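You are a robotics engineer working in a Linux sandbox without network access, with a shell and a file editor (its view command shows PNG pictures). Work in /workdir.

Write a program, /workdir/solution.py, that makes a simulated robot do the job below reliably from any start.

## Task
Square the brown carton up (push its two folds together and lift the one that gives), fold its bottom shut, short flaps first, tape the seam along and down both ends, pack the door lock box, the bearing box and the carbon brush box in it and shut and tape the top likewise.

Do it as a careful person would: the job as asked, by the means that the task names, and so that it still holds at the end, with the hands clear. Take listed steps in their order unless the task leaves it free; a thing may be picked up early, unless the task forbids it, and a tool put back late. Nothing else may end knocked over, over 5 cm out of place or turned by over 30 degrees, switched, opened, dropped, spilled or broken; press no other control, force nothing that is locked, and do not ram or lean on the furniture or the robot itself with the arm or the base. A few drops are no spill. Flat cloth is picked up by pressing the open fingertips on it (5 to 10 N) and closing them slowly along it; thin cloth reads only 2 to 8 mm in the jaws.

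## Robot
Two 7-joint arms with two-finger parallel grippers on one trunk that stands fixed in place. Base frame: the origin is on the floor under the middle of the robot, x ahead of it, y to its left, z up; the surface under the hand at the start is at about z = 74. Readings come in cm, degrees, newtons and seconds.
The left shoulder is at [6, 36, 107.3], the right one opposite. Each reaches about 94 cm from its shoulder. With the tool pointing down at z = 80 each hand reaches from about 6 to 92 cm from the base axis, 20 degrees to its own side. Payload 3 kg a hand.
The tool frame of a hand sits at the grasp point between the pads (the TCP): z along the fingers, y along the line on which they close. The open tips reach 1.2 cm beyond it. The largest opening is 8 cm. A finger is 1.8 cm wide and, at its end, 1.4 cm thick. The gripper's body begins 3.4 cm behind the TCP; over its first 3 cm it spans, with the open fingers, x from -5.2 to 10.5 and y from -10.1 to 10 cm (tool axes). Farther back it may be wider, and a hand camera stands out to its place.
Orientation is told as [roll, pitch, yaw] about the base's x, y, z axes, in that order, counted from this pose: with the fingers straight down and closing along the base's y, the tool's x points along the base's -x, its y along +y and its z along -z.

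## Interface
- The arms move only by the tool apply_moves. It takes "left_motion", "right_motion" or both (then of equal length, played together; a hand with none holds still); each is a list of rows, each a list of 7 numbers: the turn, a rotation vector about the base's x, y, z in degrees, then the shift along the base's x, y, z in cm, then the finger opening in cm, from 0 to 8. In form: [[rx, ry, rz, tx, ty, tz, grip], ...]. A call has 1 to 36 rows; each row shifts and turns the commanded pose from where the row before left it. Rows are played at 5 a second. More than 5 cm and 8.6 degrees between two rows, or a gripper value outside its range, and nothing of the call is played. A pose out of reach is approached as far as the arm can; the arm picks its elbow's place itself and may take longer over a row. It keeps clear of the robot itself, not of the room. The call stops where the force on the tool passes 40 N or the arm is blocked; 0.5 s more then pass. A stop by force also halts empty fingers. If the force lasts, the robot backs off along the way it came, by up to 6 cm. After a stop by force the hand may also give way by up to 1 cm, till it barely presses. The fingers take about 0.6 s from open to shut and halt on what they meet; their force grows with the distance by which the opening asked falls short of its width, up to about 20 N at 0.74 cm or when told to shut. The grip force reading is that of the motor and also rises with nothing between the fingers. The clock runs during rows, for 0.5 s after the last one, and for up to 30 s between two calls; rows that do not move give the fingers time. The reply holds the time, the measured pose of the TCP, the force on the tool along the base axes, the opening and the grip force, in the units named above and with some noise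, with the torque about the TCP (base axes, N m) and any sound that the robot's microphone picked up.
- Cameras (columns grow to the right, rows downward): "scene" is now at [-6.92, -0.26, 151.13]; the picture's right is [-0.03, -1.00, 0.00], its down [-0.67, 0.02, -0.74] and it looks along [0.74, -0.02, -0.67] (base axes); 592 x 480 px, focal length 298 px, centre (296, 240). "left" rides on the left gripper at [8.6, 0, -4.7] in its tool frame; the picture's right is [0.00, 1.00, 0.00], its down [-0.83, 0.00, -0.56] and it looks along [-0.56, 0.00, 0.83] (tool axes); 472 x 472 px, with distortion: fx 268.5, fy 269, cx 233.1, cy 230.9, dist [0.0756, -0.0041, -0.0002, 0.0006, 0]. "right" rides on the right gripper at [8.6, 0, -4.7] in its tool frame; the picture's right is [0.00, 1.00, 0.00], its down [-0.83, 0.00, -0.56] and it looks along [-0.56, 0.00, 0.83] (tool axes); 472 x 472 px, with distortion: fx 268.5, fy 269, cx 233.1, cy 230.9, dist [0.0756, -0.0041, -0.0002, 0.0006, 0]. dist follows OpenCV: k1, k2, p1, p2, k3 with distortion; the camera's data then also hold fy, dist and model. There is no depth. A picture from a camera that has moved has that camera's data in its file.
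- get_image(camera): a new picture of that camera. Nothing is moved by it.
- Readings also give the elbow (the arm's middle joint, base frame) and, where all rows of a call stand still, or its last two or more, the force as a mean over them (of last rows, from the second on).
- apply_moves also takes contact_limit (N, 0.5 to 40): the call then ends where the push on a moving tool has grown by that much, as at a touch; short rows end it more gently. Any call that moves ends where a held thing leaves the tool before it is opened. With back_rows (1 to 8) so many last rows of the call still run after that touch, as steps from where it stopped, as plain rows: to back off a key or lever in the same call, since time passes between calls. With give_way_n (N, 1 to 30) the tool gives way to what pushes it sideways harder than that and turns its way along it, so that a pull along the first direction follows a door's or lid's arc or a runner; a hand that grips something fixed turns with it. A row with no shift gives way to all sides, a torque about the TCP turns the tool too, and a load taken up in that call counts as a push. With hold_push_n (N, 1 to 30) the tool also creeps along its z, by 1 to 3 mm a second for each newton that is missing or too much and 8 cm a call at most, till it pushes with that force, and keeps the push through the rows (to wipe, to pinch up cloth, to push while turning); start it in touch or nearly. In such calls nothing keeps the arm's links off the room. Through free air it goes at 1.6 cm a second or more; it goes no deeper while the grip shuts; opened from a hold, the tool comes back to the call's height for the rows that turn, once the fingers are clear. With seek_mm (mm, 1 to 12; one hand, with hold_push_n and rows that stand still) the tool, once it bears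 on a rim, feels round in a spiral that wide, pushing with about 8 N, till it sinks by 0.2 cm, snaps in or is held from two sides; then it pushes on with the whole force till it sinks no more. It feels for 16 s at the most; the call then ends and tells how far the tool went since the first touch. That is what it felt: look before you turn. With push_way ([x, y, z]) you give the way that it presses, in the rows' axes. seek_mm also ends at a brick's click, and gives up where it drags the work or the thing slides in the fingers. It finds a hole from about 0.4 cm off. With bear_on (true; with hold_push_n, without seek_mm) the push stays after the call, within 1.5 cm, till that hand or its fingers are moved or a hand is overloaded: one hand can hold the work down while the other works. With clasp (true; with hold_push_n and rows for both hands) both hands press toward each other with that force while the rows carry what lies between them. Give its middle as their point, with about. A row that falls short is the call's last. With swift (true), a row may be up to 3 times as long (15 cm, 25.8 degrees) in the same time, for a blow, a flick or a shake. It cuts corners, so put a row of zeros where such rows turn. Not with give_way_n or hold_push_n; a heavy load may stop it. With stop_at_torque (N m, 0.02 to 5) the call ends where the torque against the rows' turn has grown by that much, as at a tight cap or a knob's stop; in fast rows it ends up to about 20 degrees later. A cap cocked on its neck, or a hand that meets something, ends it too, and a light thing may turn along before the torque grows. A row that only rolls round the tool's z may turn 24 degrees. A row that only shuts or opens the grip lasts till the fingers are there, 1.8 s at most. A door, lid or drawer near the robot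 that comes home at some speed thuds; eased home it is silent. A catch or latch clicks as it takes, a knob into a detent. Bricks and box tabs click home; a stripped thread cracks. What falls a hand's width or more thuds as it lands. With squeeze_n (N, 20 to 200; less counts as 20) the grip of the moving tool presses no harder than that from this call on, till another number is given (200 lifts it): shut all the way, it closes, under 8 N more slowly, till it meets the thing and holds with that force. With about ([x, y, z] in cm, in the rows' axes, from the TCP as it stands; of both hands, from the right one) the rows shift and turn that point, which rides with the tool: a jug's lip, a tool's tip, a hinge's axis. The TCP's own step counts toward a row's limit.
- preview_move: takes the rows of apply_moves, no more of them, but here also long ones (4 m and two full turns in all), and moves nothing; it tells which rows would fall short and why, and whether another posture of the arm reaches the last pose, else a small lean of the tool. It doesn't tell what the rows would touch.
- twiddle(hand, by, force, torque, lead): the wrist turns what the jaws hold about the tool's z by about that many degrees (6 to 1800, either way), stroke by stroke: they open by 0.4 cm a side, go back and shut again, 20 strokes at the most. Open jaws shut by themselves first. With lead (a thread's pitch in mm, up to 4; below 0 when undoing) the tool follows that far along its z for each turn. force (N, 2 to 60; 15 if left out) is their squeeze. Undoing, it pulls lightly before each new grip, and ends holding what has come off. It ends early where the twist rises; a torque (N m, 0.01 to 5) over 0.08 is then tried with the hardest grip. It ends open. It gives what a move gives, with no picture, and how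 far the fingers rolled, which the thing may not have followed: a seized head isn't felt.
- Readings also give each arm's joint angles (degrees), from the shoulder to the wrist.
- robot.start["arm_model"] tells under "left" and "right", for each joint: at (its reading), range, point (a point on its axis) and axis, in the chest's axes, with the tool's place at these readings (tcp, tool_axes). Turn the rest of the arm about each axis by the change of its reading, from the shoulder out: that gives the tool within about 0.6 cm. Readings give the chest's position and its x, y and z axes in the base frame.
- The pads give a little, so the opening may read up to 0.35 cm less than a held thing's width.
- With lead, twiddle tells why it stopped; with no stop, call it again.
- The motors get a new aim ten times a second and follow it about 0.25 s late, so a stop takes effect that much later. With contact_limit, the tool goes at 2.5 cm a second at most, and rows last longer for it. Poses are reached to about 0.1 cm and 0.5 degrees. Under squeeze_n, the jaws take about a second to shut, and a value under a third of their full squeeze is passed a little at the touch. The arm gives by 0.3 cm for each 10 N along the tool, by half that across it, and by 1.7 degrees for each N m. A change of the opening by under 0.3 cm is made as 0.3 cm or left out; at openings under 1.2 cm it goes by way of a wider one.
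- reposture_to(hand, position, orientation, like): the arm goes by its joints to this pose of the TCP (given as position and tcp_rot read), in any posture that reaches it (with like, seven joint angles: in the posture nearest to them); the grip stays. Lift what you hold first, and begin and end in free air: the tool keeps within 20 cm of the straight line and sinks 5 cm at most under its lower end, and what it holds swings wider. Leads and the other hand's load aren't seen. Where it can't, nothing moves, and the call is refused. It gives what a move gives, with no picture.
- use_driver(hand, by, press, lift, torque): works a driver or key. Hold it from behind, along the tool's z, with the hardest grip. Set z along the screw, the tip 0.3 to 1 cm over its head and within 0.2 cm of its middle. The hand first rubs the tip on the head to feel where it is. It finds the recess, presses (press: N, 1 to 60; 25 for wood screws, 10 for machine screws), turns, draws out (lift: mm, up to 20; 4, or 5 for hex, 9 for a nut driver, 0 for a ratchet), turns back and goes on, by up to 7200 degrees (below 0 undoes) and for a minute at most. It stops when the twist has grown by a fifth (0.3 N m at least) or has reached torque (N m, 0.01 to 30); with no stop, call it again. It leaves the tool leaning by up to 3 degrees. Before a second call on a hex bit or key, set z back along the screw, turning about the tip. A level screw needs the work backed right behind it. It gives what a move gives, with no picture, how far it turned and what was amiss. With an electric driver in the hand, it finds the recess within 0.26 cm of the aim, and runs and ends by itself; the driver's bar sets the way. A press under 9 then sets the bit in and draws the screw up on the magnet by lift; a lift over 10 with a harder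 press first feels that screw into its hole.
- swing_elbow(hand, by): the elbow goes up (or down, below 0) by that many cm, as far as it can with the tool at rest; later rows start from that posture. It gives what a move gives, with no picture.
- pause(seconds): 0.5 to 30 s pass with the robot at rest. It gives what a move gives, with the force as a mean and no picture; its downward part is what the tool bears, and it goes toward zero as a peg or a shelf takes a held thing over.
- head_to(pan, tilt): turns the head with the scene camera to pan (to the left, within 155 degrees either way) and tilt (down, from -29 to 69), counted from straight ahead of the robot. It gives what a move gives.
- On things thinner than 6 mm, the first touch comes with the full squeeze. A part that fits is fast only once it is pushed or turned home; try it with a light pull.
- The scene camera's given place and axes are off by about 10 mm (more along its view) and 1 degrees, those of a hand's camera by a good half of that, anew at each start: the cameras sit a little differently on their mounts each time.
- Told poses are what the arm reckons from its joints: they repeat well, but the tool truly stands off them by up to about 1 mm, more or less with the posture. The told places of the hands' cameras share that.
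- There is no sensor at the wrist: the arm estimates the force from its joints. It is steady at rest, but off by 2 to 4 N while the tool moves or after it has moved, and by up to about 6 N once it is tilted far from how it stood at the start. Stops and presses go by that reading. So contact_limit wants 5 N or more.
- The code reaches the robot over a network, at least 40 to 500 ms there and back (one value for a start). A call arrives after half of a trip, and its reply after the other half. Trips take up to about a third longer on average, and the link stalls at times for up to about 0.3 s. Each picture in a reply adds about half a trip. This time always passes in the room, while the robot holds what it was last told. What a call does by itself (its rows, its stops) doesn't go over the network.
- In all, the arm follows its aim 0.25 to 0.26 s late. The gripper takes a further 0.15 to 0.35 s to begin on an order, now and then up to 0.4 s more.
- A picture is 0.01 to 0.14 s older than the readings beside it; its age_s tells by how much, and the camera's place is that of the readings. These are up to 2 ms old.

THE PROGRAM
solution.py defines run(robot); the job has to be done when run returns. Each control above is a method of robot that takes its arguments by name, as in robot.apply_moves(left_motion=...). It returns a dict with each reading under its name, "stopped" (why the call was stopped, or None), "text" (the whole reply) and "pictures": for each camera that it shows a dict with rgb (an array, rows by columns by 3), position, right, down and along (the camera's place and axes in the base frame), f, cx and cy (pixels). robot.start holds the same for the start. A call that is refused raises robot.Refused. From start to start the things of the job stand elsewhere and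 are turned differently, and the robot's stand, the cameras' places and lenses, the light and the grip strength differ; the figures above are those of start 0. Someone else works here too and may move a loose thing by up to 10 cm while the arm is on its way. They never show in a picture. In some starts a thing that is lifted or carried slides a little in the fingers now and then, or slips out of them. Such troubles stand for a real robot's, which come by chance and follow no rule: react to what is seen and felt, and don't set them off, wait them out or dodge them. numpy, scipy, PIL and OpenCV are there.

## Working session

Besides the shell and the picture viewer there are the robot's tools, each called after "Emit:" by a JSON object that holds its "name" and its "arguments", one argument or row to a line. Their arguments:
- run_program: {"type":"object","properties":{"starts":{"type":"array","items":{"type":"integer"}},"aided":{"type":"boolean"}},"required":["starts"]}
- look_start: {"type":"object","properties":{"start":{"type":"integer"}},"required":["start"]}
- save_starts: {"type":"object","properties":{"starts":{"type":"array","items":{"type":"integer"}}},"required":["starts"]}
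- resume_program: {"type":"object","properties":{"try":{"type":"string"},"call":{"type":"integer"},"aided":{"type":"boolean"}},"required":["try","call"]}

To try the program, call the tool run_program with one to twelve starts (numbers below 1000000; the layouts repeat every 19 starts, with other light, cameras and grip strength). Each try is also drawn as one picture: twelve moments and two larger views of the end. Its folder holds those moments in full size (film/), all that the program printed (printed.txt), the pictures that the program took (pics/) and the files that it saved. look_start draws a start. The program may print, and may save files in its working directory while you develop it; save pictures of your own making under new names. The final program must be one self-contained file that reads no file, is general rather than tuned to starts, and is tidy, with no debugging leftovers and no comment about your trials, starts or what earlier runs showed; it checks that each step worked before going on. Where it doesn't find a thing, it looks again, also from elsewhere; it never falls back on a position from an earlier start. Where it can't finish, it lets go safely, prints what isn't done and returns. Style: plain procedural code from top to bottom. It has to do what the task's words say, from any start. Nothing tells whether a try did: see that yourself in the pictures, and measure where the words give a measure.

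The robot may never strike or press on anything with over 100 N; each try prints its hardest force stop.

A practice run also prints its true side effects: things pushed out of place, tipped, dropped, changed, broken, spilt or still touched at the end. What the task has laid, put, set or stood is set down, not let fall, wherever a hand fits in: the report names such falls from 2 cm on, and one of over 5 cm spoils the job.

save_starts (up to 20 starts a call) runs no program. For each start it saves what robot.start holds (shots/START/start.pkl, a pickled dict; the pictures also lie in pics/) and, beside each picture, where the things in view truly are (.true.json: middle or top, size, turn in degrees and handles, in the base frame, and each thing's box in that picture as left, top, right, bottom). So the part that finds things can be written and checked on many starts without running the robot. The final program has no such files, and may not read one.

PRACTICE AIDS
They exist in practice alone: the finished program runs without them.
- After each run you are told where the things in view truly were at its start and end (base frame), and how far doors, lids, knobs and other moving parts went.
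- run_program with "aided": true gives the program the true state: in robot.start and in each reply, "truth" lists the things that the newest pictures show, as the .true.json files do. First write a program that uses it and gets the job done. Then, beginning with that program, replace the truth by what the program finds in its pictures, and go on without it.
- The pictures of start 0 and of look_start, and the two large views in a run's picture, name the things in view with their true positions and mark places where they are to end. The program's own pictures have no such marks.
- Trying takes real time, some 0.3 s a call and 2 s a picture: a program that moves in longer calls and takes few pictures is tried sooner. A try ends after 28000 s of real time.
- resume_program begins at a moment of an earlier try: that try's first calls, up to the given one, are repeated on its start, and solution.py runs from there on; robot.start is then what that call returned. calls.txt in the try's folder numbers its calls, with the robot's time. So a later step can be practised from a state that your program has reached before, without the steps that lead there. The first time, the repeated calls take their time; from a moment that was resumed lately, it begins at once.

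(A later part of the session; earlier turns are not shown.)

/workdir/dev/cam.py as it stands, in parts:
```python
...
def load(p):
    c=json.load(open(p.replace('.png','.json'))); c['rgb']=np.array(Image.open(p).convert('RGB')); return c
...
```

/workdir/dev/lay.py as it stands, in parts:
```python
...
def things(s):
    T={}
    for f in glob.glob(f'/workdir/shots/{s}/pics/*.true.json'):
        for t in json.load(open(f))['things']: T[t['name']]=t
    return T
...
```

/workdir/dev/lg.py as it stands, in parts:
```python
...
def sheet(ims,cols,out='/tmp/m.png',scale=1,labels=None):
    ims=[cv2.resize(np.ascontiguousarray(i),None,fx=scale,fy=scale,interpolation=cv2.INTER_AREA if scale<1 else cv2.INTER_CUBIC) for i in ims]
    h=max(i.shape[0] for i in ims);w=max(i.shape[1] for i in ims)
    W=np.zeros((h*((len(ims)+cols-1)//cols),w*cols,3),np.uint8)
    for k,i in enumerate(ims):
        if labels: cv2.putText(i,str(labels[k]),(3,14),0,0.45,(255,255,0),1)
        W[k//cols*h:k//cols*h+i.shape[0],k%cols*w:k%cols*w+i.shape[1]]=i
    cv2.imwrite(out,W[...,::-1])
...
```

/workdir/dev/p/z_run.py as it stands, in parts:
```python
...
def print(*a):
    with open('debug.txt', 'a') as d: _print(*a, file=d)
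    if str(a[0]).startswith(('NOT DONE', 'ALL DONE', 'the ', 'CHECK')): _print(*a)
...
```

```bash
cd /workdir/dev; sed -n 300,570p p/c_steps.py
```

```text
    go(right=[pinch(5)] * 3 + [pinch(5, 7)], site=goal)
    state['carton'] = spot


# ---------------------------------------------------------------- the flaps

def on_flaps(half, hinge, angle, radius, lean, up=0.0, gap=0.9):
    """Each hand with its inner finger at the flap on its side, which leans inward by angle."""
    poses = []
    for side in (1, -1):
        out = Y * side
        along, face = Z * cos(angle) - out * sin(angle), out * cos(angle) + Z * sin(angle)
        point = out * half + Z * (hinge + up) + along * radius + face * gap
        poses.append(pose(point, axes(-Z * cos(lean) - out * sin(lean), -X), 8, (0, -side * 4.7, 0.5)))
    return poses


def raise_flaps(site, half, hinge):
    """Reach under the two flared flaps at the sides and bend them in until they spring back to upright."""
    def at(angle, radius=4.3, up=0.0):
        return clasp(Z * (hinge + radius * cos(angle) + up), half + 0.2 - radius * sin(angle), 0)

    travel(*at(-85, 9, 10), site)
    go_both([at(-85, 9), at(-75, 6)], site, step=2)
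    go_both([at(angle) for angle in range(-65, 46, 10)], site, step=1)
    note('raised')
    go_both([at(20), at(-10), at(-40, 6), at(-40, 6, 10)], site, step=1.5)


def fold_short_flaps(site, rim):
    """Fold them far into the carton, so that they spring back to level."""
    def at(angle, up=0.0):
        radius = np.interp(angle, [-50, 0, 90, 170], [6.5, 4, 3, 3.2])
        return on_flaps(LONG, rim - BOARD, angle, radius, np.interp(angle, [-50, 0, 100, 160], [35, 20, 20, 0]), up)

    travel(*at(-30, 8), site)
    go_both([at(-30)], site, step=2)
    go_both([at(angle) for angle in range(-20, 171, 10)], site, step=1)
    note('short in')
    go_both([at(angle) for angle in range(160, 70, -10)] + [at(60, 12)], site, step=1.5)


def fold_long_flaps(site, rim):
    """Crease them level; they spring back half way."""
    def at(angle, up=0.0):
        return on_flaps(SHORT, rim, angle, np.interp(angle, [-50, 0, 90], [6.5, 5, 3.5]), 35, up)

    travel(*at(-30, 9), site)
    go_both([at(-30)], site, step=2)
    go_both([at(angle) for angle in [*range(-20, 81, 10), 88]], site, step=1)
    note('long in')
    go_both([at(60), at(30), at(0), at(0, 10)], site, step=1.5)


def bend_flaps_out(site, half, hinge):
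    def at(angle, up=0.0, gap=-0.9):
        return on_flaps(half, hinge, angle, 4.8, 20, up, gap)

    travel(*at(12, 9, -1.2), site)
    go_both([at(12, 0, -1.2)], site, step=2)
    go_both([at(angle) for angle in range(0, -101, -10)], site, step=1.2)
    go_both([at(-80), at(-60), at(-40), at(-25), at(-25, 9)], site, step=1.5)


def straddle(rim, height):
    """The left hand over the near end of the seam, one fingertip on each long flap."""
    return pose([-6.5, 0, rim + 0.2 + height], upright(0, 40), 7, (0.9, 0, 1.2))


# ---------------------------------------------------------------- the tape

def gun_grip(gun, back=0.0):
    """The grip on the gun's handle, that far behind the roll."""
    return pose_on(gun, pose([-back, 0, TABLE + 1.9], upright(0, GUN_LEAN - 1), 5))


def grip_gun(target):
    go(right=[raised(target, 3)])
    if not go(right=[target], step=0.5, contact_limit=12):
        grip('right', 0)
        wait(0.5)
        if 1.8 < width('right') < 2.7:
            return True
    let_gun_go()
    return False


def let_gun_go():
    free = opened(state['right'], 5)
    go(right=[free] * 4 + [raised(free, 12)])


def drag_gun(gun, goal):
    """Slide the gun over the table by the end of its handle."""
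    travel(right=raised(gun_grip(gun, 9), 9), height=90)
    if grip_gun(gun_grip(gun, 9)):
        go(right=[opened(gun_grip(between(gun, goal, share), 9), 0) for share in (0.25, 0.5, 0.75, 1)], step=0.8, turn=3)
        let_gun_go()
        state['gun'] = goal


def take_gun():
    """Grip the gun just behind its roll. Gives the grip."""
    for _ in range(6):
        gun = find_gun()
        target = gun_grip(gun)
        wrist = target[0] - 22 * target[1][:, 2]
        far = stretch('right', wrist) - (REACH - 1)
        if far > 0:
            state.setdefault('gun home', gun)
            drag_gun(gun, (gun[0] - unit([wrist[0] - 6, wrist[1] + 36, 0]) * (far + 2), gun[1]))
            continue
        travel(right=raised(target, 9), height=92)
        if gun_is_at(gun) and grip_gun(target):
            state.setdefault('gun home', gun)
            return opened(target, 0)
    raise Trouble('the tape gun could not be gripped')


def return_gun():
    for _ in range(3):
        gun, home = find_gun(), state['gun home']
        if np.linalg.norm(gun[0] - home[0]) < 2 and abs(gun[1] - home[1]) < 10:
            return
        drag_gun(gun, home)
    raise Trouble('the tape gun is not back in its place')


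def tape_seam(site, rim):
    """Lay one strip up the far end, along the seam and down the near end, and cut it."""
    def at(x, z, slope, y=0.0):
        point, rotation, _ = pose([x, y, rim + 0.2 + z], axes(Y, [-cos(slope), 0, sin(slope)]), 0, roller)
        return point, rotation @ upright().T @ upright(0, GUN_LEAN), 0

    def beside(height, y=5.8):
        return pose([-1, y, rim + 0.2 + height], axes([0, -cos(42), -sin(42)], Y), 8, (0.9, 0, 1.2))

    roller = ROLLER.copy()
    held = take_gun()
    note('gun held', 'right')
    drawn_back = pose([60, held[0][1], 100], held[1], 0)
    go(right=[raised(held, 3)], step=1)
    note('gun lifted', 'right')
    go(right=[raised(held, 12), drawn_back, pose_on(site, at(6, 6, 60, -25))])
    go(right=[at(12, 4, 78, -12), at(12.7, 3.5, 78)], site=site, step=3)
    note('gun up', 'right')
    note('gun up', 'left')
    go(right=[at(12.7, -5.3, 80)], site=site, step=2.5)
    for depth in (10.2, 9.6, 9.0):
        go(right=[at(depth, -5.3, 80)], site=site, step=0.6)
        if 'rip' in state['heard']:
            break
    else:
        raise Trouble('the tape did not stick')
    note('far wall')
    go(right=[at(depth - 0.3, -1.2, 80), at(10.3, 0.3, 79), at(10.3, 2.4, 78), at(9.8, 2.4, 78)], site=site, step=0.5, turn=2)
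    note('over', 'left')
    go(right=[at(9.8, -1.5, 78)], site=site, step=0.15, contact_limit=7)
    above = state['right'][0][2] - at(9.8, 0, 78)[0][2]
    print('touch', above)
    roller[0] -= above - 0.95
    go(left=[straddle(rim, -1.0)], site=site, step=0.6)
    go(right=[at(9.8, 0.5, 78), at(7, 0.5, 70), at(3, 0.5, 65)], site=site, step=0.5, turn=2)
    note('third', 'left')

    away = straddle(rim, 3)
    go(left=[(away[0] - X * 3, away[1], 7), pose([-12, 16, rim + 8], upright(-40, 45), 8), beside(6, 10), beside(2)], site=site)
    go(left=[beside(-1.0)], site=site, step=0.5)
    note('beside')
    go(right=[at(0, 0.5, 60), at(-6, 0.5, 54), at(-10.3, 0.5, 48), at(-11.5, 0.4, 44), at(-12.4, -0.2, 34), at(-12.4, -1.6, 22)],
       site=site, step=0.7, turn=3)
    note('corner', 'right')
    go(right=[at(-10.7, -1.6, 22), at(-10.4, -6, 22)], site=site, step=0.5)
    note('near wall')
    for slope in (46, 52, 58):
        go(right=[at(-10.8, -6, slope)], site=site, turn=4)
        if 'snap' in state['heard']:
            break
    note('cut')
    go(right=[at(-15, -6, 45)], site=site, step=1)
    go(right=[at(-15, 3, 45, -22)], site=site)
    go(left=[beside(3), beside(10, 14)], site=site)
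    go(right=[drawn_back, raised(held, 10), raised(held, 1.5)], step=3)
    go(right=[held], step=0.4)
    let_gun_go()


def fold_shut(rim, lean):
    if lean:
        raise_flaps(state['carton'], LONG, rim - BOARD)
        find_carton('short up', rim, lean)
    fold_short_flaps(state['carton'], rim)
    spin(find_carton('short in', rim, lean), SHORT, rim, lean, state['spot'])
    find_carton('spun', rim, lean)
    if lean:
        raise_flaps(state['carton'], SHORT, rim)
        find_carton('spun', rim, 0)
    fold_long_flaps(state['carton'], rim)
    find_carton('roof', rim)


def tape_shut(rim):
    travel(left=straddle(rim, 9), site=state['carton'])
    go(left=[straddle(rim, -1.0)], site=state['carton'], step=0.6)
    note('straddled')
    tape_seam(find_carton('shut', rim, hands=('right',)), rim)
    find_carton('shut', rim)


# ---------------------------------------------------------------- the job

def stand_up():
    tip_over(LONG, [0, 0, 84], -50, 0, 2.6, 86.15)
    find_carton('open', BOTTOM_RIM)


def turn_over():
    tip_over(SHORT, [0, 0, 86.1], -60, 2, 0, 84.3)
    find_carton('on end')
    tip_over(SHORT, [-1, 0, 85.6], -70, 0, 1.3, 80.3)
    find_carton('upright', TOP_RIM)


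def open_out():
    bend_flaps_out(state['carton'], SHORT, TOP_RIM)
    near = X * (state['edge'] + 8.5 - state['spot'][0][0])
    spots = [(state['spot'][0] + shift, 0.0) for shift in [*np.linspace(0 * X, near, 4), *np.linspace(near + Y, near + 6 * Y, 6)]]
    spot = next((spot for spot in spots if stretch('left', spot[0] + 2.4 * X) <= REACH), spots[-1])
    spin(find_carton('long out', TOP_RIM), LONG, TOP_RIM - BOARD, 0, spot)
    bend_flaps_out(find_carton('long out spun', TOP_RIM), LONG, TOP_RIM - BOARD)
    find_carton('open', TOP_RIM, FLARE)


def pack_boxes():
    travel(right=rest_pose('right'))
    pack('door lock box', state['carton'], 2.4, 80.35)
    pack('bearing box', state['carton'], 0.9, 78.5)
    pack('carbon brush box', state['carton'], 0.9, 80.5)
    find_carton('open', TOP_RIM, FLARE)


STEPS = (('look over the table', survey, ()),
         ('make room', make_room, ()),
         ('bring the flat carton near', bring_flat_carton, ()),
         ('square the carton up', square_up, ()),
         ('stand it bottom up', stand_up, ()),
         ('fold the bottom shut', fold_shut, (BOTTOM_RIM, 0)),
         ('tape the bottom', tape_shut, (BOTTOM_RIM,)),
         ('turn the carton over', turn_over, ()),
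         ('bend the top flaps out', open_out, ()),
         ('pack the boxes', pack_boxes, ()),
         ('fold the top shut', fold_shut, (TOP_RIM, FLARE)),
         ('tape the top', tape_shut, (TOP_RIM,)),
         ('put the gun back', return_gun, ()))


def run(robot):
    state.update(robot=robot, reply=robot.start, left=(None, None, 8), right=(None, None, 8))
    state.update(left=measured('left'), right=measured('right'))
    for number, (_, step, arguments) in enumerate(STEPS):
        try:
            step(*arguments)
        except (Trouble, robot.Refused) as trouble:
            print('stopped: %s. Not done: %s.' % (trouble, ', '.join(name for name, _, _ in STEPS[number:])))
            break
    travel(rest_pose('left'), rest_pose('right'))
```

```bash
cd /workdir/dev; cat lay.py; python3 lay.py; ls ../shots/0 ../shots/0/pics; cat ../shots/0/pics/*scene.true.json | head -c 2500
```

```text
import json,glob,numpy as np,cv2,sys
sys.path.insert(0,'dev'); import cam
def things(s):
    T={}
    for f in glob.glob(f'/workdir/shots/{s}/pics/*.true.json'):
        for t in json.load(open(f))['things']: T[t['name']]=t
    return T
if __name__=='__main__':
  tiles=[]
  for s in range(19):
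    T=things(s)
    g=lambda k:(tuple(T[k]['centre'][:2]),T[k]['yaw']) if k in T else None
    d=lambda k:'%.0f'%np.hypot(T[k]['centre'][0]-6,T[k]['centre'][1]-36) if k in T else '-'
    print(s,g('brown carton'),'|',g('door lock box'),g('bearing box'),g('carbon brush box'),[d(k) for k in('door lock box','bearing box','carbon brush box')],'|',g('red tape gun'))
    c=cam.load(f'shots/{s}/pics/000_scene.png')
    xs=np.arange(115,40,-0.4);ys=np.arange(55,-100,-0.4)
    P=np.stack([*np.meshgrid(xs,ys,indexing='ij'),np.full((len(xs),len(ys)),74.)],-1).reshape(-1,3)
    uv=cam.proj(c,P).reshape(len(xs),len(ys),2).astype(np.float32)
    im=cv2.remap(c['rgb'],uv[...,0],uv[...,1],cv2.INTER_LINEAR)
    px=lambda x,y:(int((55-y)/0.4),int((115-x)/0.4))
    def rect(c,a,x0,x1,y0,y1,col):
        u=np.array([np.cos(np.radians(a)),np.sin(np.radians(a))]);v=np.array([-u[1],u[0]])
        cv2.polylines(im,[np.array([px(*(np.array(c[:2])+u*x+v*y)) for x,y in((x0,y0),(x1,y0),(x1,y1),(x0,y1))])],True,col,1)
    for k,t in T.items():
        if k=='brown carton': rect(t['centre'],t['yaw'],-10,24,-12.15,12.15,(255,255,0))
        elif 'box' in k or 'gun' in k: rect(t['centre'],t['yaw'],-t['size'][0]/2,t['size'][0]/2,-t['size'][1]/2,t['size'][1]/2,(0,255,0))
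    for y in (-40,0,40): cv2.line(im,px(40,y),px(45,y),(255,0,255))
    cv2.circle(im,px(6,36),200,(0,255,255));cv2.circle(im,px(6,-36),200,(0,255,255))
    cv2.putText(im,str(s),(5,18),0,0.6,(255,255,255),2);tiles.append(im)
  tiles.append(tiles[0]*0)
  cv2.imwrite('/tmp/m.png',np.vstack([np.hstack(tiles[i:i+4]) for i in range(0,20,4)])[...,::-1])
0 ((72.6, -25.1), -67.0) | ((61.1, -6.4), 73.0) ((73.2, -2.5), 52.0) ((78.8, 14.0), 53.0) ['70', '77', '76'] | ((76.8, -58.2), -11.0)
../shots/0:
pics
start.pkl

../shots/0/pics:
000_left.json
000_left.png
000_left.true.json
000_right.json
000_right.png
000_right.true.json
000_scene.json
000_scene.png
000_scene.true.json
{"time_s": 0.0, "things": [{"name": "brown carton", "centre": [72.6, -25.1, 74.2], "size": [20.0, 10.1, 0.4], "yaw": -67.0, "tilt": 0, "foot_top_z": [74.0, 74.3]}, {"name": "door lock box", "centre": [61.1, -6.4, 76.0], "size": [9.2, 5.2, 4.0], "yaw": 73.0, "tilt": 0, "foot_top_z": [74.0, 78.0], "box": [297, 260, 328, 285]}, {"name": "brown carton inside", "top": [68.5, -26.8, 81.3], "size": [18.8, 12.8], "yaw": -67.0}, {"name": "bearing box", "centre": [73.2, -2.5, 75.0], "size": [5.2, 5.2, 2.0], "yaw": 52.0, "tilt": 0, "foot_top_z": [74.0, 76.0], "box": [290, 241, 309, 258]}, {"name": "carbon brush box", "centre": [78.8, 14.0, 75.3], "size": [7.5, 4.0, 2.6], "yaw": 53.0, "tilt": 0, "foot_top_z": [74.0, 76.6], "box": [245, 230, 267, 248]}, {"name": "brown carton left bottom flap", "centre": [63.9, -25.5, 74.8], "handles": [[62.2, -28.6, 74.9]], "moves": "turns", "axis": [0.39, -0.92, 0.03], "pivot": [67.2, -24.1, 74.8], "now": 0.0, "shut_open": [90.0, 0.0], "box": [345, 256, 389, 282]}, {"name": "brown carton front bottom flap", "centre": [64.7, -28.4, 74.2], "handles": [[60.9, -26.5, 74.2]], "moves": "turns",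 "axis": [-0.39, 0.92, 0.0], "pivot": [68.0, -27.0, 74.2], "now": 0.0, "shut_open": [90.0, 0.0], "box": [345, 257, 404, 284]}, {"name": "brown carton back bottom flap", "centre": [70.1, -41.3, 75.1], "handles": [[68.9, -45.3, 75.1]], "moves": "turns", "axis": [0.39, -0.92, 0.0], "pivot": [73.4, -39.9, 75.1], "now": 0.0, "shut_open": [90.0, 0.0], "box": [379, 242, 435, 270]}, {"name": "brown carton left wall", "centre": [71.5, -22.3, 74.8], "moves": "turns", "axis": [-0.92, -0.39, 0.0], "pivot": [74.2, -28.7, 74.9], "now": 2.0, "shut_open": [90.0, 0.0], "box": [331, 239, 378, 268]}, {"name": "brown carton back wall", "centre": [78.1, -37.9, 75.1], "moves": "turns", "axis": [-0.92, -0.39, 0.0], "pivot": [82.0, -47.1, 74.9], "now": 178.0, "shut_open": [90.0, 0.0], "box": [363, 226, 423, 257]}, {"name": "brown carton left top flap", "centre": [79.1, -19.1, 74.8], "handles": [[81.6, -18.0, 74.8]], "moves": "turns", "axis": [-0.39, 0.92, -0.03], "pivot": [75.8, -20.5, 74.8], "now": 0.0, "shut_open": [90.0, 0.0], "box": [323, 229, 363, 250]}, {"name": "brown carton front top flap", "centre": [80.6, -21.7, 74.2], "handles": [[83.1, -20.6, 74.2]], "moves": "turns", "axis": [0.39, -0.92, 0.0], "pivot": [77.3, -23.1, 74.2], "now": 0.0, "shut_open": [90.0, 0.0]}, {"name": "brown carton back top flap", "centre": [86.0, -34.6, 75.1], "handles": [[88.6, -33.5, 75.1Traceback (most recent call last):
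  File "/workdir/dev/lay.py", line 15, in <module>
    c=cam.load(f'shots/{s}/pics/000_scene.png')
  File "/workdir/dev/cam.py", line 4, in load
    c=json.load(open(p.replace('.png','.json'))); c['rgb']=np.array(Image.open(p).convert('RGB')); return c
                ~~~~^^^^^^^^^^^^^^^^^^^^^^^^^^^
FileNotFoundError: [Errno 2] No such file or directory: 'shots/0/pics/000_scene.json'
```

```bash
cd /workdir/dev; python3 -c "
import pickle,numpy as np
from lg import *
ims=[];lab=[]
for s in range(19):
    d=pickle.load(open(f'../shots/{s}/start.pkl','rb'))
    ims.append(d['pictures']['scene']['rgb'][60:420]);lab.append(s)
    if s<3: print({k:(v if not isinstance(v,(dict,str)) else type(v)) for k,v in d.items()}); print({k:v for k,v in d['pictures']['left'].items() if k!='rgb'})
sheet(ims,4,scale=0.7,labels=lab)
"
```

```text
{'stopped': None, 'text': <class 'str'>, 'time': 0.0, 'left_position': [42.22, 57.26, 106.93], 'left_tcp_rot': [0.0, 0.0, 0.0], 'left_wrist_force': [0.0, 0.0, 0.0], 'left_moment': [0.0, 0.0, 0.0], 'left_gripper_width': 8.0, 'left_grip_force': 0.0, 'left_joint angles': [-30.6, -22.0, 0.1, 142.0, 0.0, 60.0, -30.5], 'left_elbow': [2.41, 33.9, 139.71], 'right_position': [56.71, -34.66, 103.78], 'right_tcp_rot': [0.0, 0.0, 0.0], 'right_wrist_force': [0.0, 0.0, 0.0], 'right_moment': [0.0, 0.0, 0.0], 'right_gripper_width': 8.0, 'right_grip_force': 0.0, 'right_joint angles': [1.5, -4.7, 0.1, 129.2, 0.0, 55.5, 1.6], 'right_elbow': [11.6, -35.91, 139.51], 'chest position': [-0.01, -0.0, 107.3], 'chest axes': [[1.0, -0.0004, 0.0], [0.0004, 1.0, 0.0], [0.0, 0.0, 1.0]], 'head pan, tilt': [-1.6, 41.9], 'pictures': <class 'dict'>, 'arm_model': <class 'dict'>}
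{'position': array([ 33.69,  57.32, 111.63]), 'right': array([-0.    ,  1.    ,  0.0017]), 'down': array([ 0.8268, -0.001 ,  0.5624]), 'along': array([ 0.5624,  0.0014, -0.8268]), 'f': 268.5, 'cx': 233.1, 'cy': 230.9, 'fy': 269.0, 'dist': array([ 0.0756, -0.0041, -0.0002,  0.0006,  0.    ]), 'model': 'radial', 'age_s': 0.033}
{'stopped': None, 'text': <class 'str'>, 'time': 0.0, 'left_position': [61.76, 10.98, 100.05], 'left_tcp_rot': [0.0, 0.0, 0.0], 'left_wrist_force': [0.0, 0.0, 0.0], 'left_moment': [0.0, 0.0, 0.0], 'left_gripper_width': 7.99, 'left_grip_force': 0.0, 'left_joint angles': [18.9, 14.8, 5.6, 109.9, -1.7, 55.4, 25.3], 'left_elbow': [20.92, 29.99, 135.81], 'right_position': [58.47, -30.34, 107.61], 'right_tcp_rot': [0.0, 0.0, 0.0], 'right_wrist_force': [0.0, 0.0, 0.0], 'right_moment': [0.0, 0.0, 0.0], 'right_gripper_width': 7.99, 'right_grip_force': 0.1, 'right_joint angles': [4.7, -3.5, 1.5, 121.9, 0.1, 61.5, 6.1], 'right_elbow': [12.31, -35.3, 139.3], 'chest position': [0.01, 0.01, 107.31], 'chest axes': [[1.0, -0.0004, 0.0], [0.0004, 1.0, 0.0], [0.0, 0.0, 1.0]], 'head pan, tilt': [-8.4, 43.1], 'pictures': <class 'dict'>, 'arm_model': <class 'dict'>}
{'position': array([ 53.22,  11.06, 104.72]), 'right': array([ 9.e-04,  1.e+00, -9.e-04]), 'down': array([ 8.267e-01, -2.000e-04,  5.627e-01]), 'along': array([ 0.5627, -0.0012, -0.8267]), 'f': 268.5, 'cx': 233.1, 'cy': 230.9, 'fy': 269.0, 'dist': array([ 0.0756, -0.0041, -0.0002,  0.0006,  0.    ]), 'model': 'radial', 'age_s': 0.026}
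{'stopped': None, 'text': <class 'str'>, 'time': 0.0, 'left_position': [64.76, 26.41, 98.39], 'left_tcp_rot': [0.0, 0.0, 0.0], 'left_wrist_force': [0.0, 0.0, 0.0], 'left_moment': [0.0, 0.0, 0.0], 'left_gripper_width': 8.01, 'left_grip_force': 0.0, 'left_joint angles': [4.8, 13.4, 4.7, 114.5, -1.4, 52.2, 10.2], 'left_elbow': [21.21, 34.01, 136.12], 'right_position': [54.82, -21.36, 99.11], 'right_tcp_rot': [0.0, 0.0, -0.1], 'right_wrist_force': [0.0, 0.0, 0.0], 'right_moment': [0.0, 0.0, 0.0], 'right_gripper_width': 8.01, 'right_grip_force': 0.1, 'right_joint angles': [12.6, -0.6, 4.1, 132.0, 0.1, 48.6, 16.7], 'right_elbow': [13.6, -33.72, 138.99], 'chest position': [-0.01, 0.0, 107.28], 'chest axes': [[1.0, -0.0004, 0.0], [0.0004, 1.0, 0.0], [0.0, 0.0, 1.0]], 'head pan, tilt': [-0.2, 44.5], 'pictures': <class 'dict'>, 'arm_model': <class 'dict'>}
{'position': array([ 56.13,  26.32, 103.1 ]), 'right': array([-9.e-04,  1.e+00, -4.e-04]), 'down': array([0.8282, 0.0009, 0.5605]), 'along': array([ 5.605e-01,  1.000e-04, -8.282e-01]), 'f': 268.5, 'cx': 233.1, 'cy': 230.9, 'fy': 269.0, 'dist': array([ 0.0756, -0.0041, -0.0002,  0.0006,  0.    ]), 'model': 'radial', 'age_s': 0.029}
```

View /tmp/m.png

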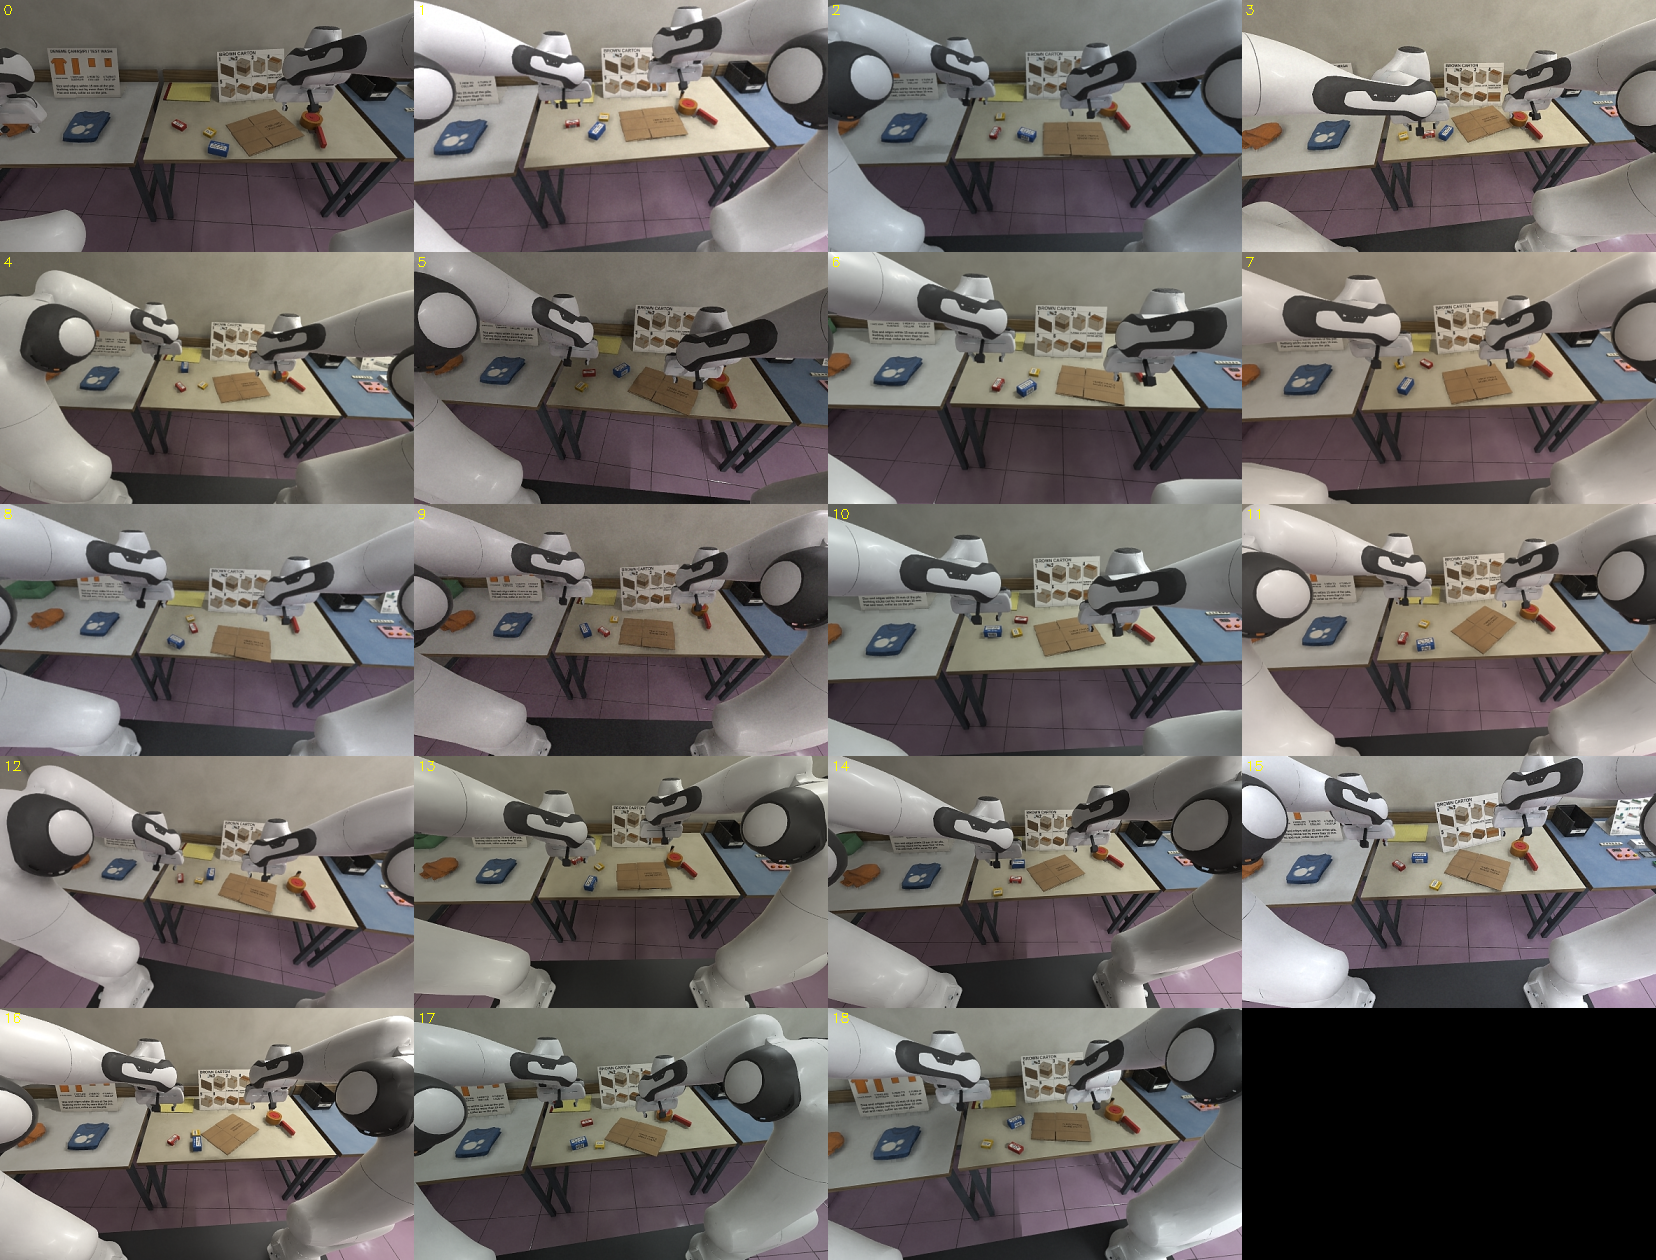

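```bash
cd /workdir/runs; grep -l "left the tool\|slipped" */debug.txt */printed.txt 2>/dev/null; for d in 036_start7 036_start6 037_start6 037_start27; do echo "== $d"; grep -n -B4 -A2 "left the tool\|NOT DONE" $d/debug.txt | cut -c1-260 | head -24; done
```

```text
036_start6/debug.txt
027_start7/printed.txt
036_start6/printed.txt
== 036_start7
286-      c270 apply t666.9 | l [44.1, 35.0, 108.0] F[0, -2, -1] w7.99 | r [48.1, -4.4, 92.2] F[-1, 0, -1] w4.0  
287-      c271 apply t668.6 | l [44.1, 35.0, 108.0] F[1, -2, -2] w7.99 | r [53.5, -4.7, 87.8] F[0, 0, 0] w4.0  
288-      c272 apply t670.6 | l [44.1, 35.0, 108.0] F[1, -2, -2] w7.99 | r [53.5, -4.7, 87.8] F[1, 0, 1] w0.33  
289-      c273 apply t672.8 | l [44.1, 35.0, 108.0] F[1, -2, -2] w7.99 | r [53.6, -7.4, 87.9] F[-1, 1, -2] w0.33  
290:NOT DONE: fold the top shut - Trouble('a hand fell 15 cm short of its aim') | line ['fold_shut:815', 'spin:624', 'go:173']
291-trouble t673 | l [44.1, 35.0, 108.0] F[1, -2, -2] w7.99 q[26, -32, -22, 147, -13, 64, 12] | r [53.6, -7.4, 87.9] F[-1, 1, -2] w0.33 q[-88, -42, 124, 147, 1, -32, -44] 
292-    babof=90 batf=-50 baw=93 ftf=-51 lbof=90 ltf=88 lw=87 rbof=90 rtf=88 rw=87 
== 036_start6
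19-      c22 apply t28.2 | l [70.8, 2.7, 79.9] F[0, 0, 1] w7.98 | r [64.2, -56.4, 105.0] F[2, 0, -1] w8.01  
20-      c23 apply t30.0 | l [70.9, 2.7, 76.8] F[-1, 0, 1] w7.98 | r [64.2, -56.4, 105.0] F[2, 0, -1] w8.01  
21-      c24 apply t31.6 | l [70.9, 2.7, 76.8] F[-1, 1, 0] w5.08 | r [64.2, -56.4, 105.0] F[2, 0, -1] w8.01  
22-      c25 apply t33.7 | l [70.8, 2.7, 78.9] F[-1, 1, 4] w5.0 | r [64.2, -56.4, 105.0] F[2, 0, -1] w8.01  
23:      c26 apply t35.3 | l [72.1, 11.5, 81.5] F[-1, 1, 1] w0.0 | r [64.2, -56.4, 105.0] F[1, 0, -1] w8.01  stopped in row 5 (left hand): the held thing left the tool; the commanded pose is now the measured one
24-the door lock box slipped from the fingers
25-      c27 apply t36.5 | l [72.1, 11.5, 91.4] F[0, 1, 0] w7.98 | r [64.2, -56.4, 105.0] F[1, 1, -1] w8.01  
--
154-gun lifted t280 | l [68.4, -6.2, 92.9] F[1, -2, 14] w6.89 q[43, 36, -11, 98, -53, 20, 82] | r [82.9, -55.8, 78.9] F[2, 0, -7] w2.2 q[-20, 62, 7, 66, -4, 42, -17] 
155-    babof=90 batf=1 baw=92 fbof=90 lbof=90 ltf=0 lw=88 rbof=90 rtf=-0 rw=88 ([86.5, -53.9, 80.0], [[77.2, -56.2, 79.9]], 0)
156-      c148 apply t285.6 | l [68.4, -6.2, 92.9] F[-1, -1, 15] w6.89 | r [74.5, -30.2, 114.7] F[-1, -1, -4] w2.2  
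157-      c149 apply t287.9 | l [68.4, -6.2, 92.9] F[-1, -2, 15] w6.93 | r [86.9, -18.5, 114.6] F[1, 0, -5] w2.2  
158:NOT DONE: tape the bottom - Trouble('a hand fell 13 cm short of its aim') | line ['tape_shut:828', 'tape_seam:769', 'go:173']
159-trouble t288 | l [68.4, -6.2, 92.9] F[-1, -2, 15] w6.93 q[43, 36, -11, 98, -53, 20, 82] | r [86.9, -18.5, 114.6] F[1, 0, -5] w2.2 q[-7, 69, 23, 23, 57, 85, 78] 
160-    babof=90 batf=1 baw=92 fbof=90 lbof=90 ltf=0 lw=88 rbof=90 ([89.3, -19.4, 111.5], [[85.7, -19.6, 120.3]], 91)
== 037_start6
8-      c15 apply t19.9 | l [69.5, -14.8, 99.2] F[0, 0, 0] w8.01 | r [44.0, -45.0, 108.0] F[0, 0, 0] w8.01  
9-      c17 apply t21.7 | l [72.0, -17.0, 101.3] F[1, -1, 0] w8.01 | r [44.0, -45.0, 108.0] F[0, -1, 0] w8.01  
10-calib left 2 a hand fell 12 cm short of its aim
11-      c19 apply t22.9 | l [71.9, -16.8, 102.4] F[0, -2, 1] w8.01 | r [44.0, -45.0, 108.0] F[0, 0, 0] w8.01  
12:NOT DONE: look over the table - Trouble('a hand fell 59 cm short of its aim') | line ['survey:281', 'travel:190', 'go:173']
13-trouble t23 | l [71.9, -16.8, 102.4] F[0, -2, 1] w8.01 q[27, 68, 36, 26, -25, 75, -36] | r [44.0, -45.0, 108.0] F[0, 0, 0] w8.01 q[-13, -28, -1, 145, 0, 63, -13] 
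14-    babof=0 batf=0 baw=178 fbof=0 ftf=0 lbof=0 ltf=0 lw=2 
== 037_start27
165-    babof=90 batf=1 baw=93 fbof=90 lbof=90 ltf=0 lw=87 rbof=90 rtf=-0 rw=87 ([40.6, -5.9, 98.6], [[31.1, -5.7, 98.2]], 89)
166-      c155 apply t374.9 | l [64.2, 0.0, 92.8] F[5, 1, 21] w7.92 | r [36.9, -4.9, 91.8] F[-14, -3, 14] w2.66  
167-near wall t375 | l [64.2, 0.0, 92.8] F[5, 1, 21] w7.92 q[-41, 84, 79, 107, -56, 36, -43] | r [36.9, -4.9, 91.8] F[-14, -3, 14] w2.66 q[-12, 12, 34, 160, 122, 78, -81] 
168-      c156 apply t377.8 | l [64.4, 0.1, 92.8] F[1, 1, 3] w7.96 | r [43.5, -5.1, 100.5] F[2, 1, -3] w2.27  stopped in row 10 (right hand): the force on the tool passed its limit at 47 N (the readings are from after the stop); the commanded pose is now the m
169:NOT DONE: tape the bottom - Trouble('stopped in row 10 (right hand): the force on the tool passed its limit at 47 N (the readings are from after the stop); the commanded pose is now the measured one') | line ['tape_shut:841', 'tape_seam:811', 'go:171']
170-trouble t378 | l [64.4, 0.1, 92.8] F[1, 1, 3] w7.96 q[-41, 84, 79, 107, -56, 36, -42] | r [43.5, -5.1, 100.5] F[2, 1, -3] w2.27 q[-12, -7, 35, 154, 117, 69, -24] 
171-    babof=90 batf=-1 baw=93 fbof=90 lbof=90 ltf=0 lw=87 ([47.0, -6.2, 99.9], [[38.8, -5.3, 104.6]], 87)
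```

```bash
cd /workdir/runs; grep -n -B12 -A6 "left the tool" 027_start7/printed.txt | cut -c1-330 | head -50; grep -n "gun" 036_start7/debug.txt | cut -c1-200; grep -n "^    " 036_start7/debug.txt | grep "\[\[" | cut -c1-200; cd ../dev; python3 - <<'E'
import json,glob,numpy as np,pickle
from lay import things
E=pickle.load(open('edges.pkl','rb'))
for s in range(19):
    T=things(s)
    g=lambda k:(tuple(T[k]['centre'][:2]),T[k]['yaw']) if k in T else None
    print(s,list(E.values())[s],g('brown carton'),'|',g('door lock box'),g('bearing box'),g('carbon brush box'),'|',g('red tape gun'))
E
```

```text
1- t 392.1 | l [60.02, 20.04, 99.95] F[1.1, -2.9, 1.3] M[0.23, 0.03, -0.05] w5.96 | r [57.84, -8.14, 89.88] F[0.9, -0.1, -0.8] M[0.02, 0.08, 0.06] w0.3
2-    {'rtf': 0.0, 'rw': 87.3, 'ltf': 0.0, 'ftf': -0.5, 'batf': 1.1, 'rbof': 89.9, 'lw': 87.3, 'baw': 92.7, 'fbof': 90.2, 'babof': 90.1, 'lbof': 89.9} ('brown car', [57.7, -8.4, 79.2], 90.0, 90) ('red tape ', [79.8, -60.8, 78.6], 23.0, 90)
3-     {'left wall': [65.0, -18.3, 79.2], 'right wall': [64.9, 2.1, 79.2], 'back wall': [72.1, -7.8, 79.2], 'brown carton': [57.7, -8.4, 79.2]}
4- t 404.1 | l [64.08, 19.95, 77.57] F[1.2, -2.4, 0.4] M[0.3, 0.09, 0.01] w7.96 | r [55.06, -40.13, 105.0] F[0.4, 0.9, -0.4] M[-0.22, 0.05, 0.11] w4.0
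5:STOP stopped in row 5 (left hand): the held thing left the tool; the commanded pose is now the measured one
6- t 412.1 | l [64.03, 19.92, 88.93] F[1.1, -0.2, -0.1] M[0.09, 0.05, -0.06] w0.0 | r [55.06, -40.13, 105.0] F[-0.9, 1.8, -0.3] M[-0.29, -0.05, 0.07] w4.0
7- t 415.5 | l [65.06, -8.01, 95.55] F[0.2, -2.3, 2.4] M[0.3, -0.12, -0.02] w0.0 | r [55.06, -40.14, 105.01] F[-0.6, 1.0, -1.2] M[-0.12, -0.01, -0.02] w4.0
8-    {'batf': 1.1, 'ftf': -0.5, 'rtf': 0.0, 'ltf': 0.0, 'baw': 92.7, 'rw': 87.3, 'lw': 87.3, 'babof': 90.1, 'fbof': 90.2, 'rbof': 89.9, 'lbof': 89.9} ('brown car', [57.7, -8.4, 79.2], 90.0, 90) ('door lock', [63.8, 19.6, 76.0], 176.0, 0) ('inside', [64.9, -8.4, 74.8], 90.0, None) ('bearing b', [83.3, 24.3, 75.0], -155.0, 0) ('c
9-STOP stopped in row 22 (left hand): the force on the tool changed by as much as was asked; the commanded pose now lies on the row's line, as far along as the tool got
10-20 t 428.9 | l [64.52, -7.96, 89.9] F[1.1, 0.2, -1.4] M[0.03, -0.13, -0.11] w2.96 | r [55.06, -40.14, 105.0] F[-1.2, 0.3, -0.5] M[-0.04, 0.0, 0.03] w4.0
11-    {'ftf': -0.5, 'batf': 1.1, 'rtf': 0.0, 'ltf': 0.0, 'baw': 92.7, 'rw': 87.3, 'lw': 87.3, 'fbof': 90.2, 'babof': 90.1, 'rbof': 89.9, 'lbof': 89.9} ('brown car', [57.7, -8.4, 79.2], 90.0, 90) ('inside', [64.9, -8.4, 74.8], 90.0, None)
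3:spot (array([64.6, -6. ,  0. ]), 0.0) edges (52.6, 38.7) gun reach -47.05384544753911
135:gun (array([ 78.73892815, -58.53375945,   0.        ]), 23.0) 0
141:gun held t313 | l [58.3, -6.2, 92.8] F[1, 0, 19] w6.88 q[27, 25, 14, 113, -77, 30, 104] | r [78.7, -58.5, 75.8] F[0, 0, -1] w2.18 q[-29, 61, 14, 75, -7, 37, -40] 
144:gun lifted t315 | l [58.3, -6.2, 92.8] F[1, 0, 19] w6.88 q[27, 25, 14, 113, -77, 30, 104] | r [78.7, -58.4, 78.8] F[0, 0, -6] w2.18 q[-29, 57, 14, 77, -7, 39, -40] 
148:gun up t326 | l [58.3, -6.2, 92.8] F[2, -1, 19] w6.88 q[27, 25, 14, 113, -77, 30, 104] | r [78.4, -5.0, 114.7] F[-1, 2, -6] w2.18 q[-11, 41, 33, 75, 64, 63, 64] 
150:gun up t326 | l [58.3, -6.2, 92.8] F[2, -1, 19] w6.88 q[27, 25, 14, 113, -77, 30, 104] | r [78.4, -5.0, 114.7] F[-1, 2, -6] w2.18 q[-11, 41, 33, 75, 64, 63, 64] 
142:    babof=90 batf=-0 baw=93 fbof=90 lbof=90 ltf=0 lw=87 rbof=90 rtf=-0 rw=87 ([81.3, -55.5, 76.9], [[73.4, -60.8, 76.9]], 0)
145:    babof=90 batf=-0 baw=93 fbof=90 lbof=90 ltf=0 lw=87 rbof=90 rtf=-0 rw=87 ([81.3, -55.5, 79.9], [[73.4, -60.8, 79.9]], 0)
149:    babof=90 batf=-0 baw=93 fbof=90 lbof=90 ltf=0 lw=87 rbof=90 rtf=-0 rw=87 ([80.7, -6.2, 111.6], [[77.4, -6.0, 120.4]], 89)
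151:    babof=90 batf=-0 baw=93 fbof=90 lbof=90 ltf=0 lw=87 rbof=90 rtf=-0 rw=87 ([80.7, -6.2, 111.6], [[77.4, -6.0, 120.4]], 89)
157:    babof=90 batf=-0 baw=93 fbof=90 lbof=90 ltf=0 lw=87 rbof=90 rtf=-0 rw=87 ([76.9, -6.1, 109.0], [[73.2, -6.0, 117.8]], 90)
162:    babof=90 batf=0 baw=93 fbof=90 lbof=90 ltf=0 lw=87 rbof=90 rtf=-0 rw=87 ([66.7, -6.2, 107.4], [[61.0, -6.2, 115.0]], 90)
169:    babof=90 batf=0 baw=93 fbof=90 lbof=90 ltf=0 lw=87 rbof=90 rtf=-0 rw=87 ([41.0, -6.2, 98.0], [[31.5, -6.1, 98.1]], 90)
0 (56.5, 29.0) ((72.6, -25.1), -67.0) | ((61.1, -6.4), 73.0) ((73.2, -2.5), 52.0) ((78.8, 14.0), 53.0) | ((76.8, -58.2), -11.0)
1 (52.6, 33.7) ((74.6, -22.9), -88.0) | ((69.8, 0.4), 147.0) ((81.5, -4.0), 77.0) ((77.6, 13.4), -85.0) | None
2 (52.9, 37.8) None | ((65.0, 3.3), -115.0) ((81.3, 19.5), 3.0) ((67.5, 20.8), -14.0) | ((81.9, -47.8), 11.0)
3 (52.7, 28.5) ((73.6, -24.6), -72.0) | ((66.7, -6.9), 143.0) ((67.5, 18.9), 105.0) ((67.4, 3.8), -87.0) | ((70.5, -57.0), 12.0)
4 (53.2, 38.8) ((70.7, -15.9), -77.0) | ((88.6, 17.1), -175.0) ((70.7, 2.6), -35.0) ((67.9, 17.3), -140.0) | None
5 (51.4, 44.5) ((70.8, -10.7), -115.0) | ((79.1, 7.8), -43.0) ((64.3, 28.7), -26.0) ((75.6, 26.7), 100.0) | ((70.9, -47.4), 0.0)
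6 (62.5, 38.8) ((78.5, -23.9), -103.0) | ((70.8, 2.7), -47.0) ((84.4, -1.2), -13.0) ((73.6, 17.4), -16.0) | None
7 (52.6, 38.7) ((66.0, -12.8), -80.0) | ((64.7, 18.5), 158.0) ((83.3, 24.3), -155.0) ((83.4, 8.0), 49.0) | ((81.4, -55.6), 23.0)
8 (52.6, 45.3) ((64.2, -8.7), -100.0) | ((59.4, 23.7), -119.0) ((82.6, 18.4), 117.0) ((72.6, 14.9), 25.0) | None
9 (50.7, 39.1) ((68.9, -8.9), -98.0) | ((67.8, 23.6), 27.0) ((79.7, 5.8), 174.0) ((67.4, 11.9), -132.0) | ((86.1, -55.5), -7.0)
10 (52.0, 38.1) ((71.9, -15.2), -78.0) | ((76.0, 19.3), -92.0) ((75.4, 6.1), 15.0) ((86.0, 3.8), 80.0) | None
11 (51.2, 33.7) ((67.9, -20.1), -48.0) | ((59.2, 9.2), -82.0) ((76.4, 11.0), 64.0) ((65.0, 22.1), -9.0) | ((79.9, -57.8), 18.0)
12 (52.6, 49.1) ((70.3, -5.8), -105.0) | ((78.6, 14.2), -178.0) ((71.2, 21.2), -96.0) ((71.3, 34.7), 18.0) | ((72.9, -44.6), 10.0)
13 (51.9, 48.8) ((68.4, -7.2), -89.0) | ((60.4, 18.7), -15.0) ((76.6, 14.8), 44.0) ((83.6, 31.3), -51.0) | ((78.4, -40.1), 24.0)
14 (51.3, 34.4) ((69.6, -15.4), -66.0) | ((80.2, 3.8), 89.0) ((55.7, 16.5), 96.0) ((65.2, 5.6), -100.0) | None
15 (52.2, 43.8) None | ((78.6, 14.5), -93.0) ((56.9, 5.0), -28.0) ((73.2, 26.8), -133.0) | ((79.4, -49.4), 4.0)
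16 (51.9, 33.7) ((69.6, -18.4), -50.0) | ((62.8, -0.7), -179.0) ((73.0, -0.2), 3.0) ((67.3, 14.2), -37.0) | ((82.0, -59.4), 15.0)
17 (55.9, 38.9) ((75.6, -16.2), -123.0) | ((68.1, 13.5), -76.0) ((65.8, 1.3), -97.0) ((87.4, 8.9), 104.0) | ((84.7, -47.7), 36.0)
18 (50.7, 29.8) ((74.1, -21.1), -103.0) | ((78.8, -1.9), -66.0) ((64.4, 15.0), 71.0) ((58.7, -0.1), 49.0) | ((72.9, -64.6), 10.0)
```

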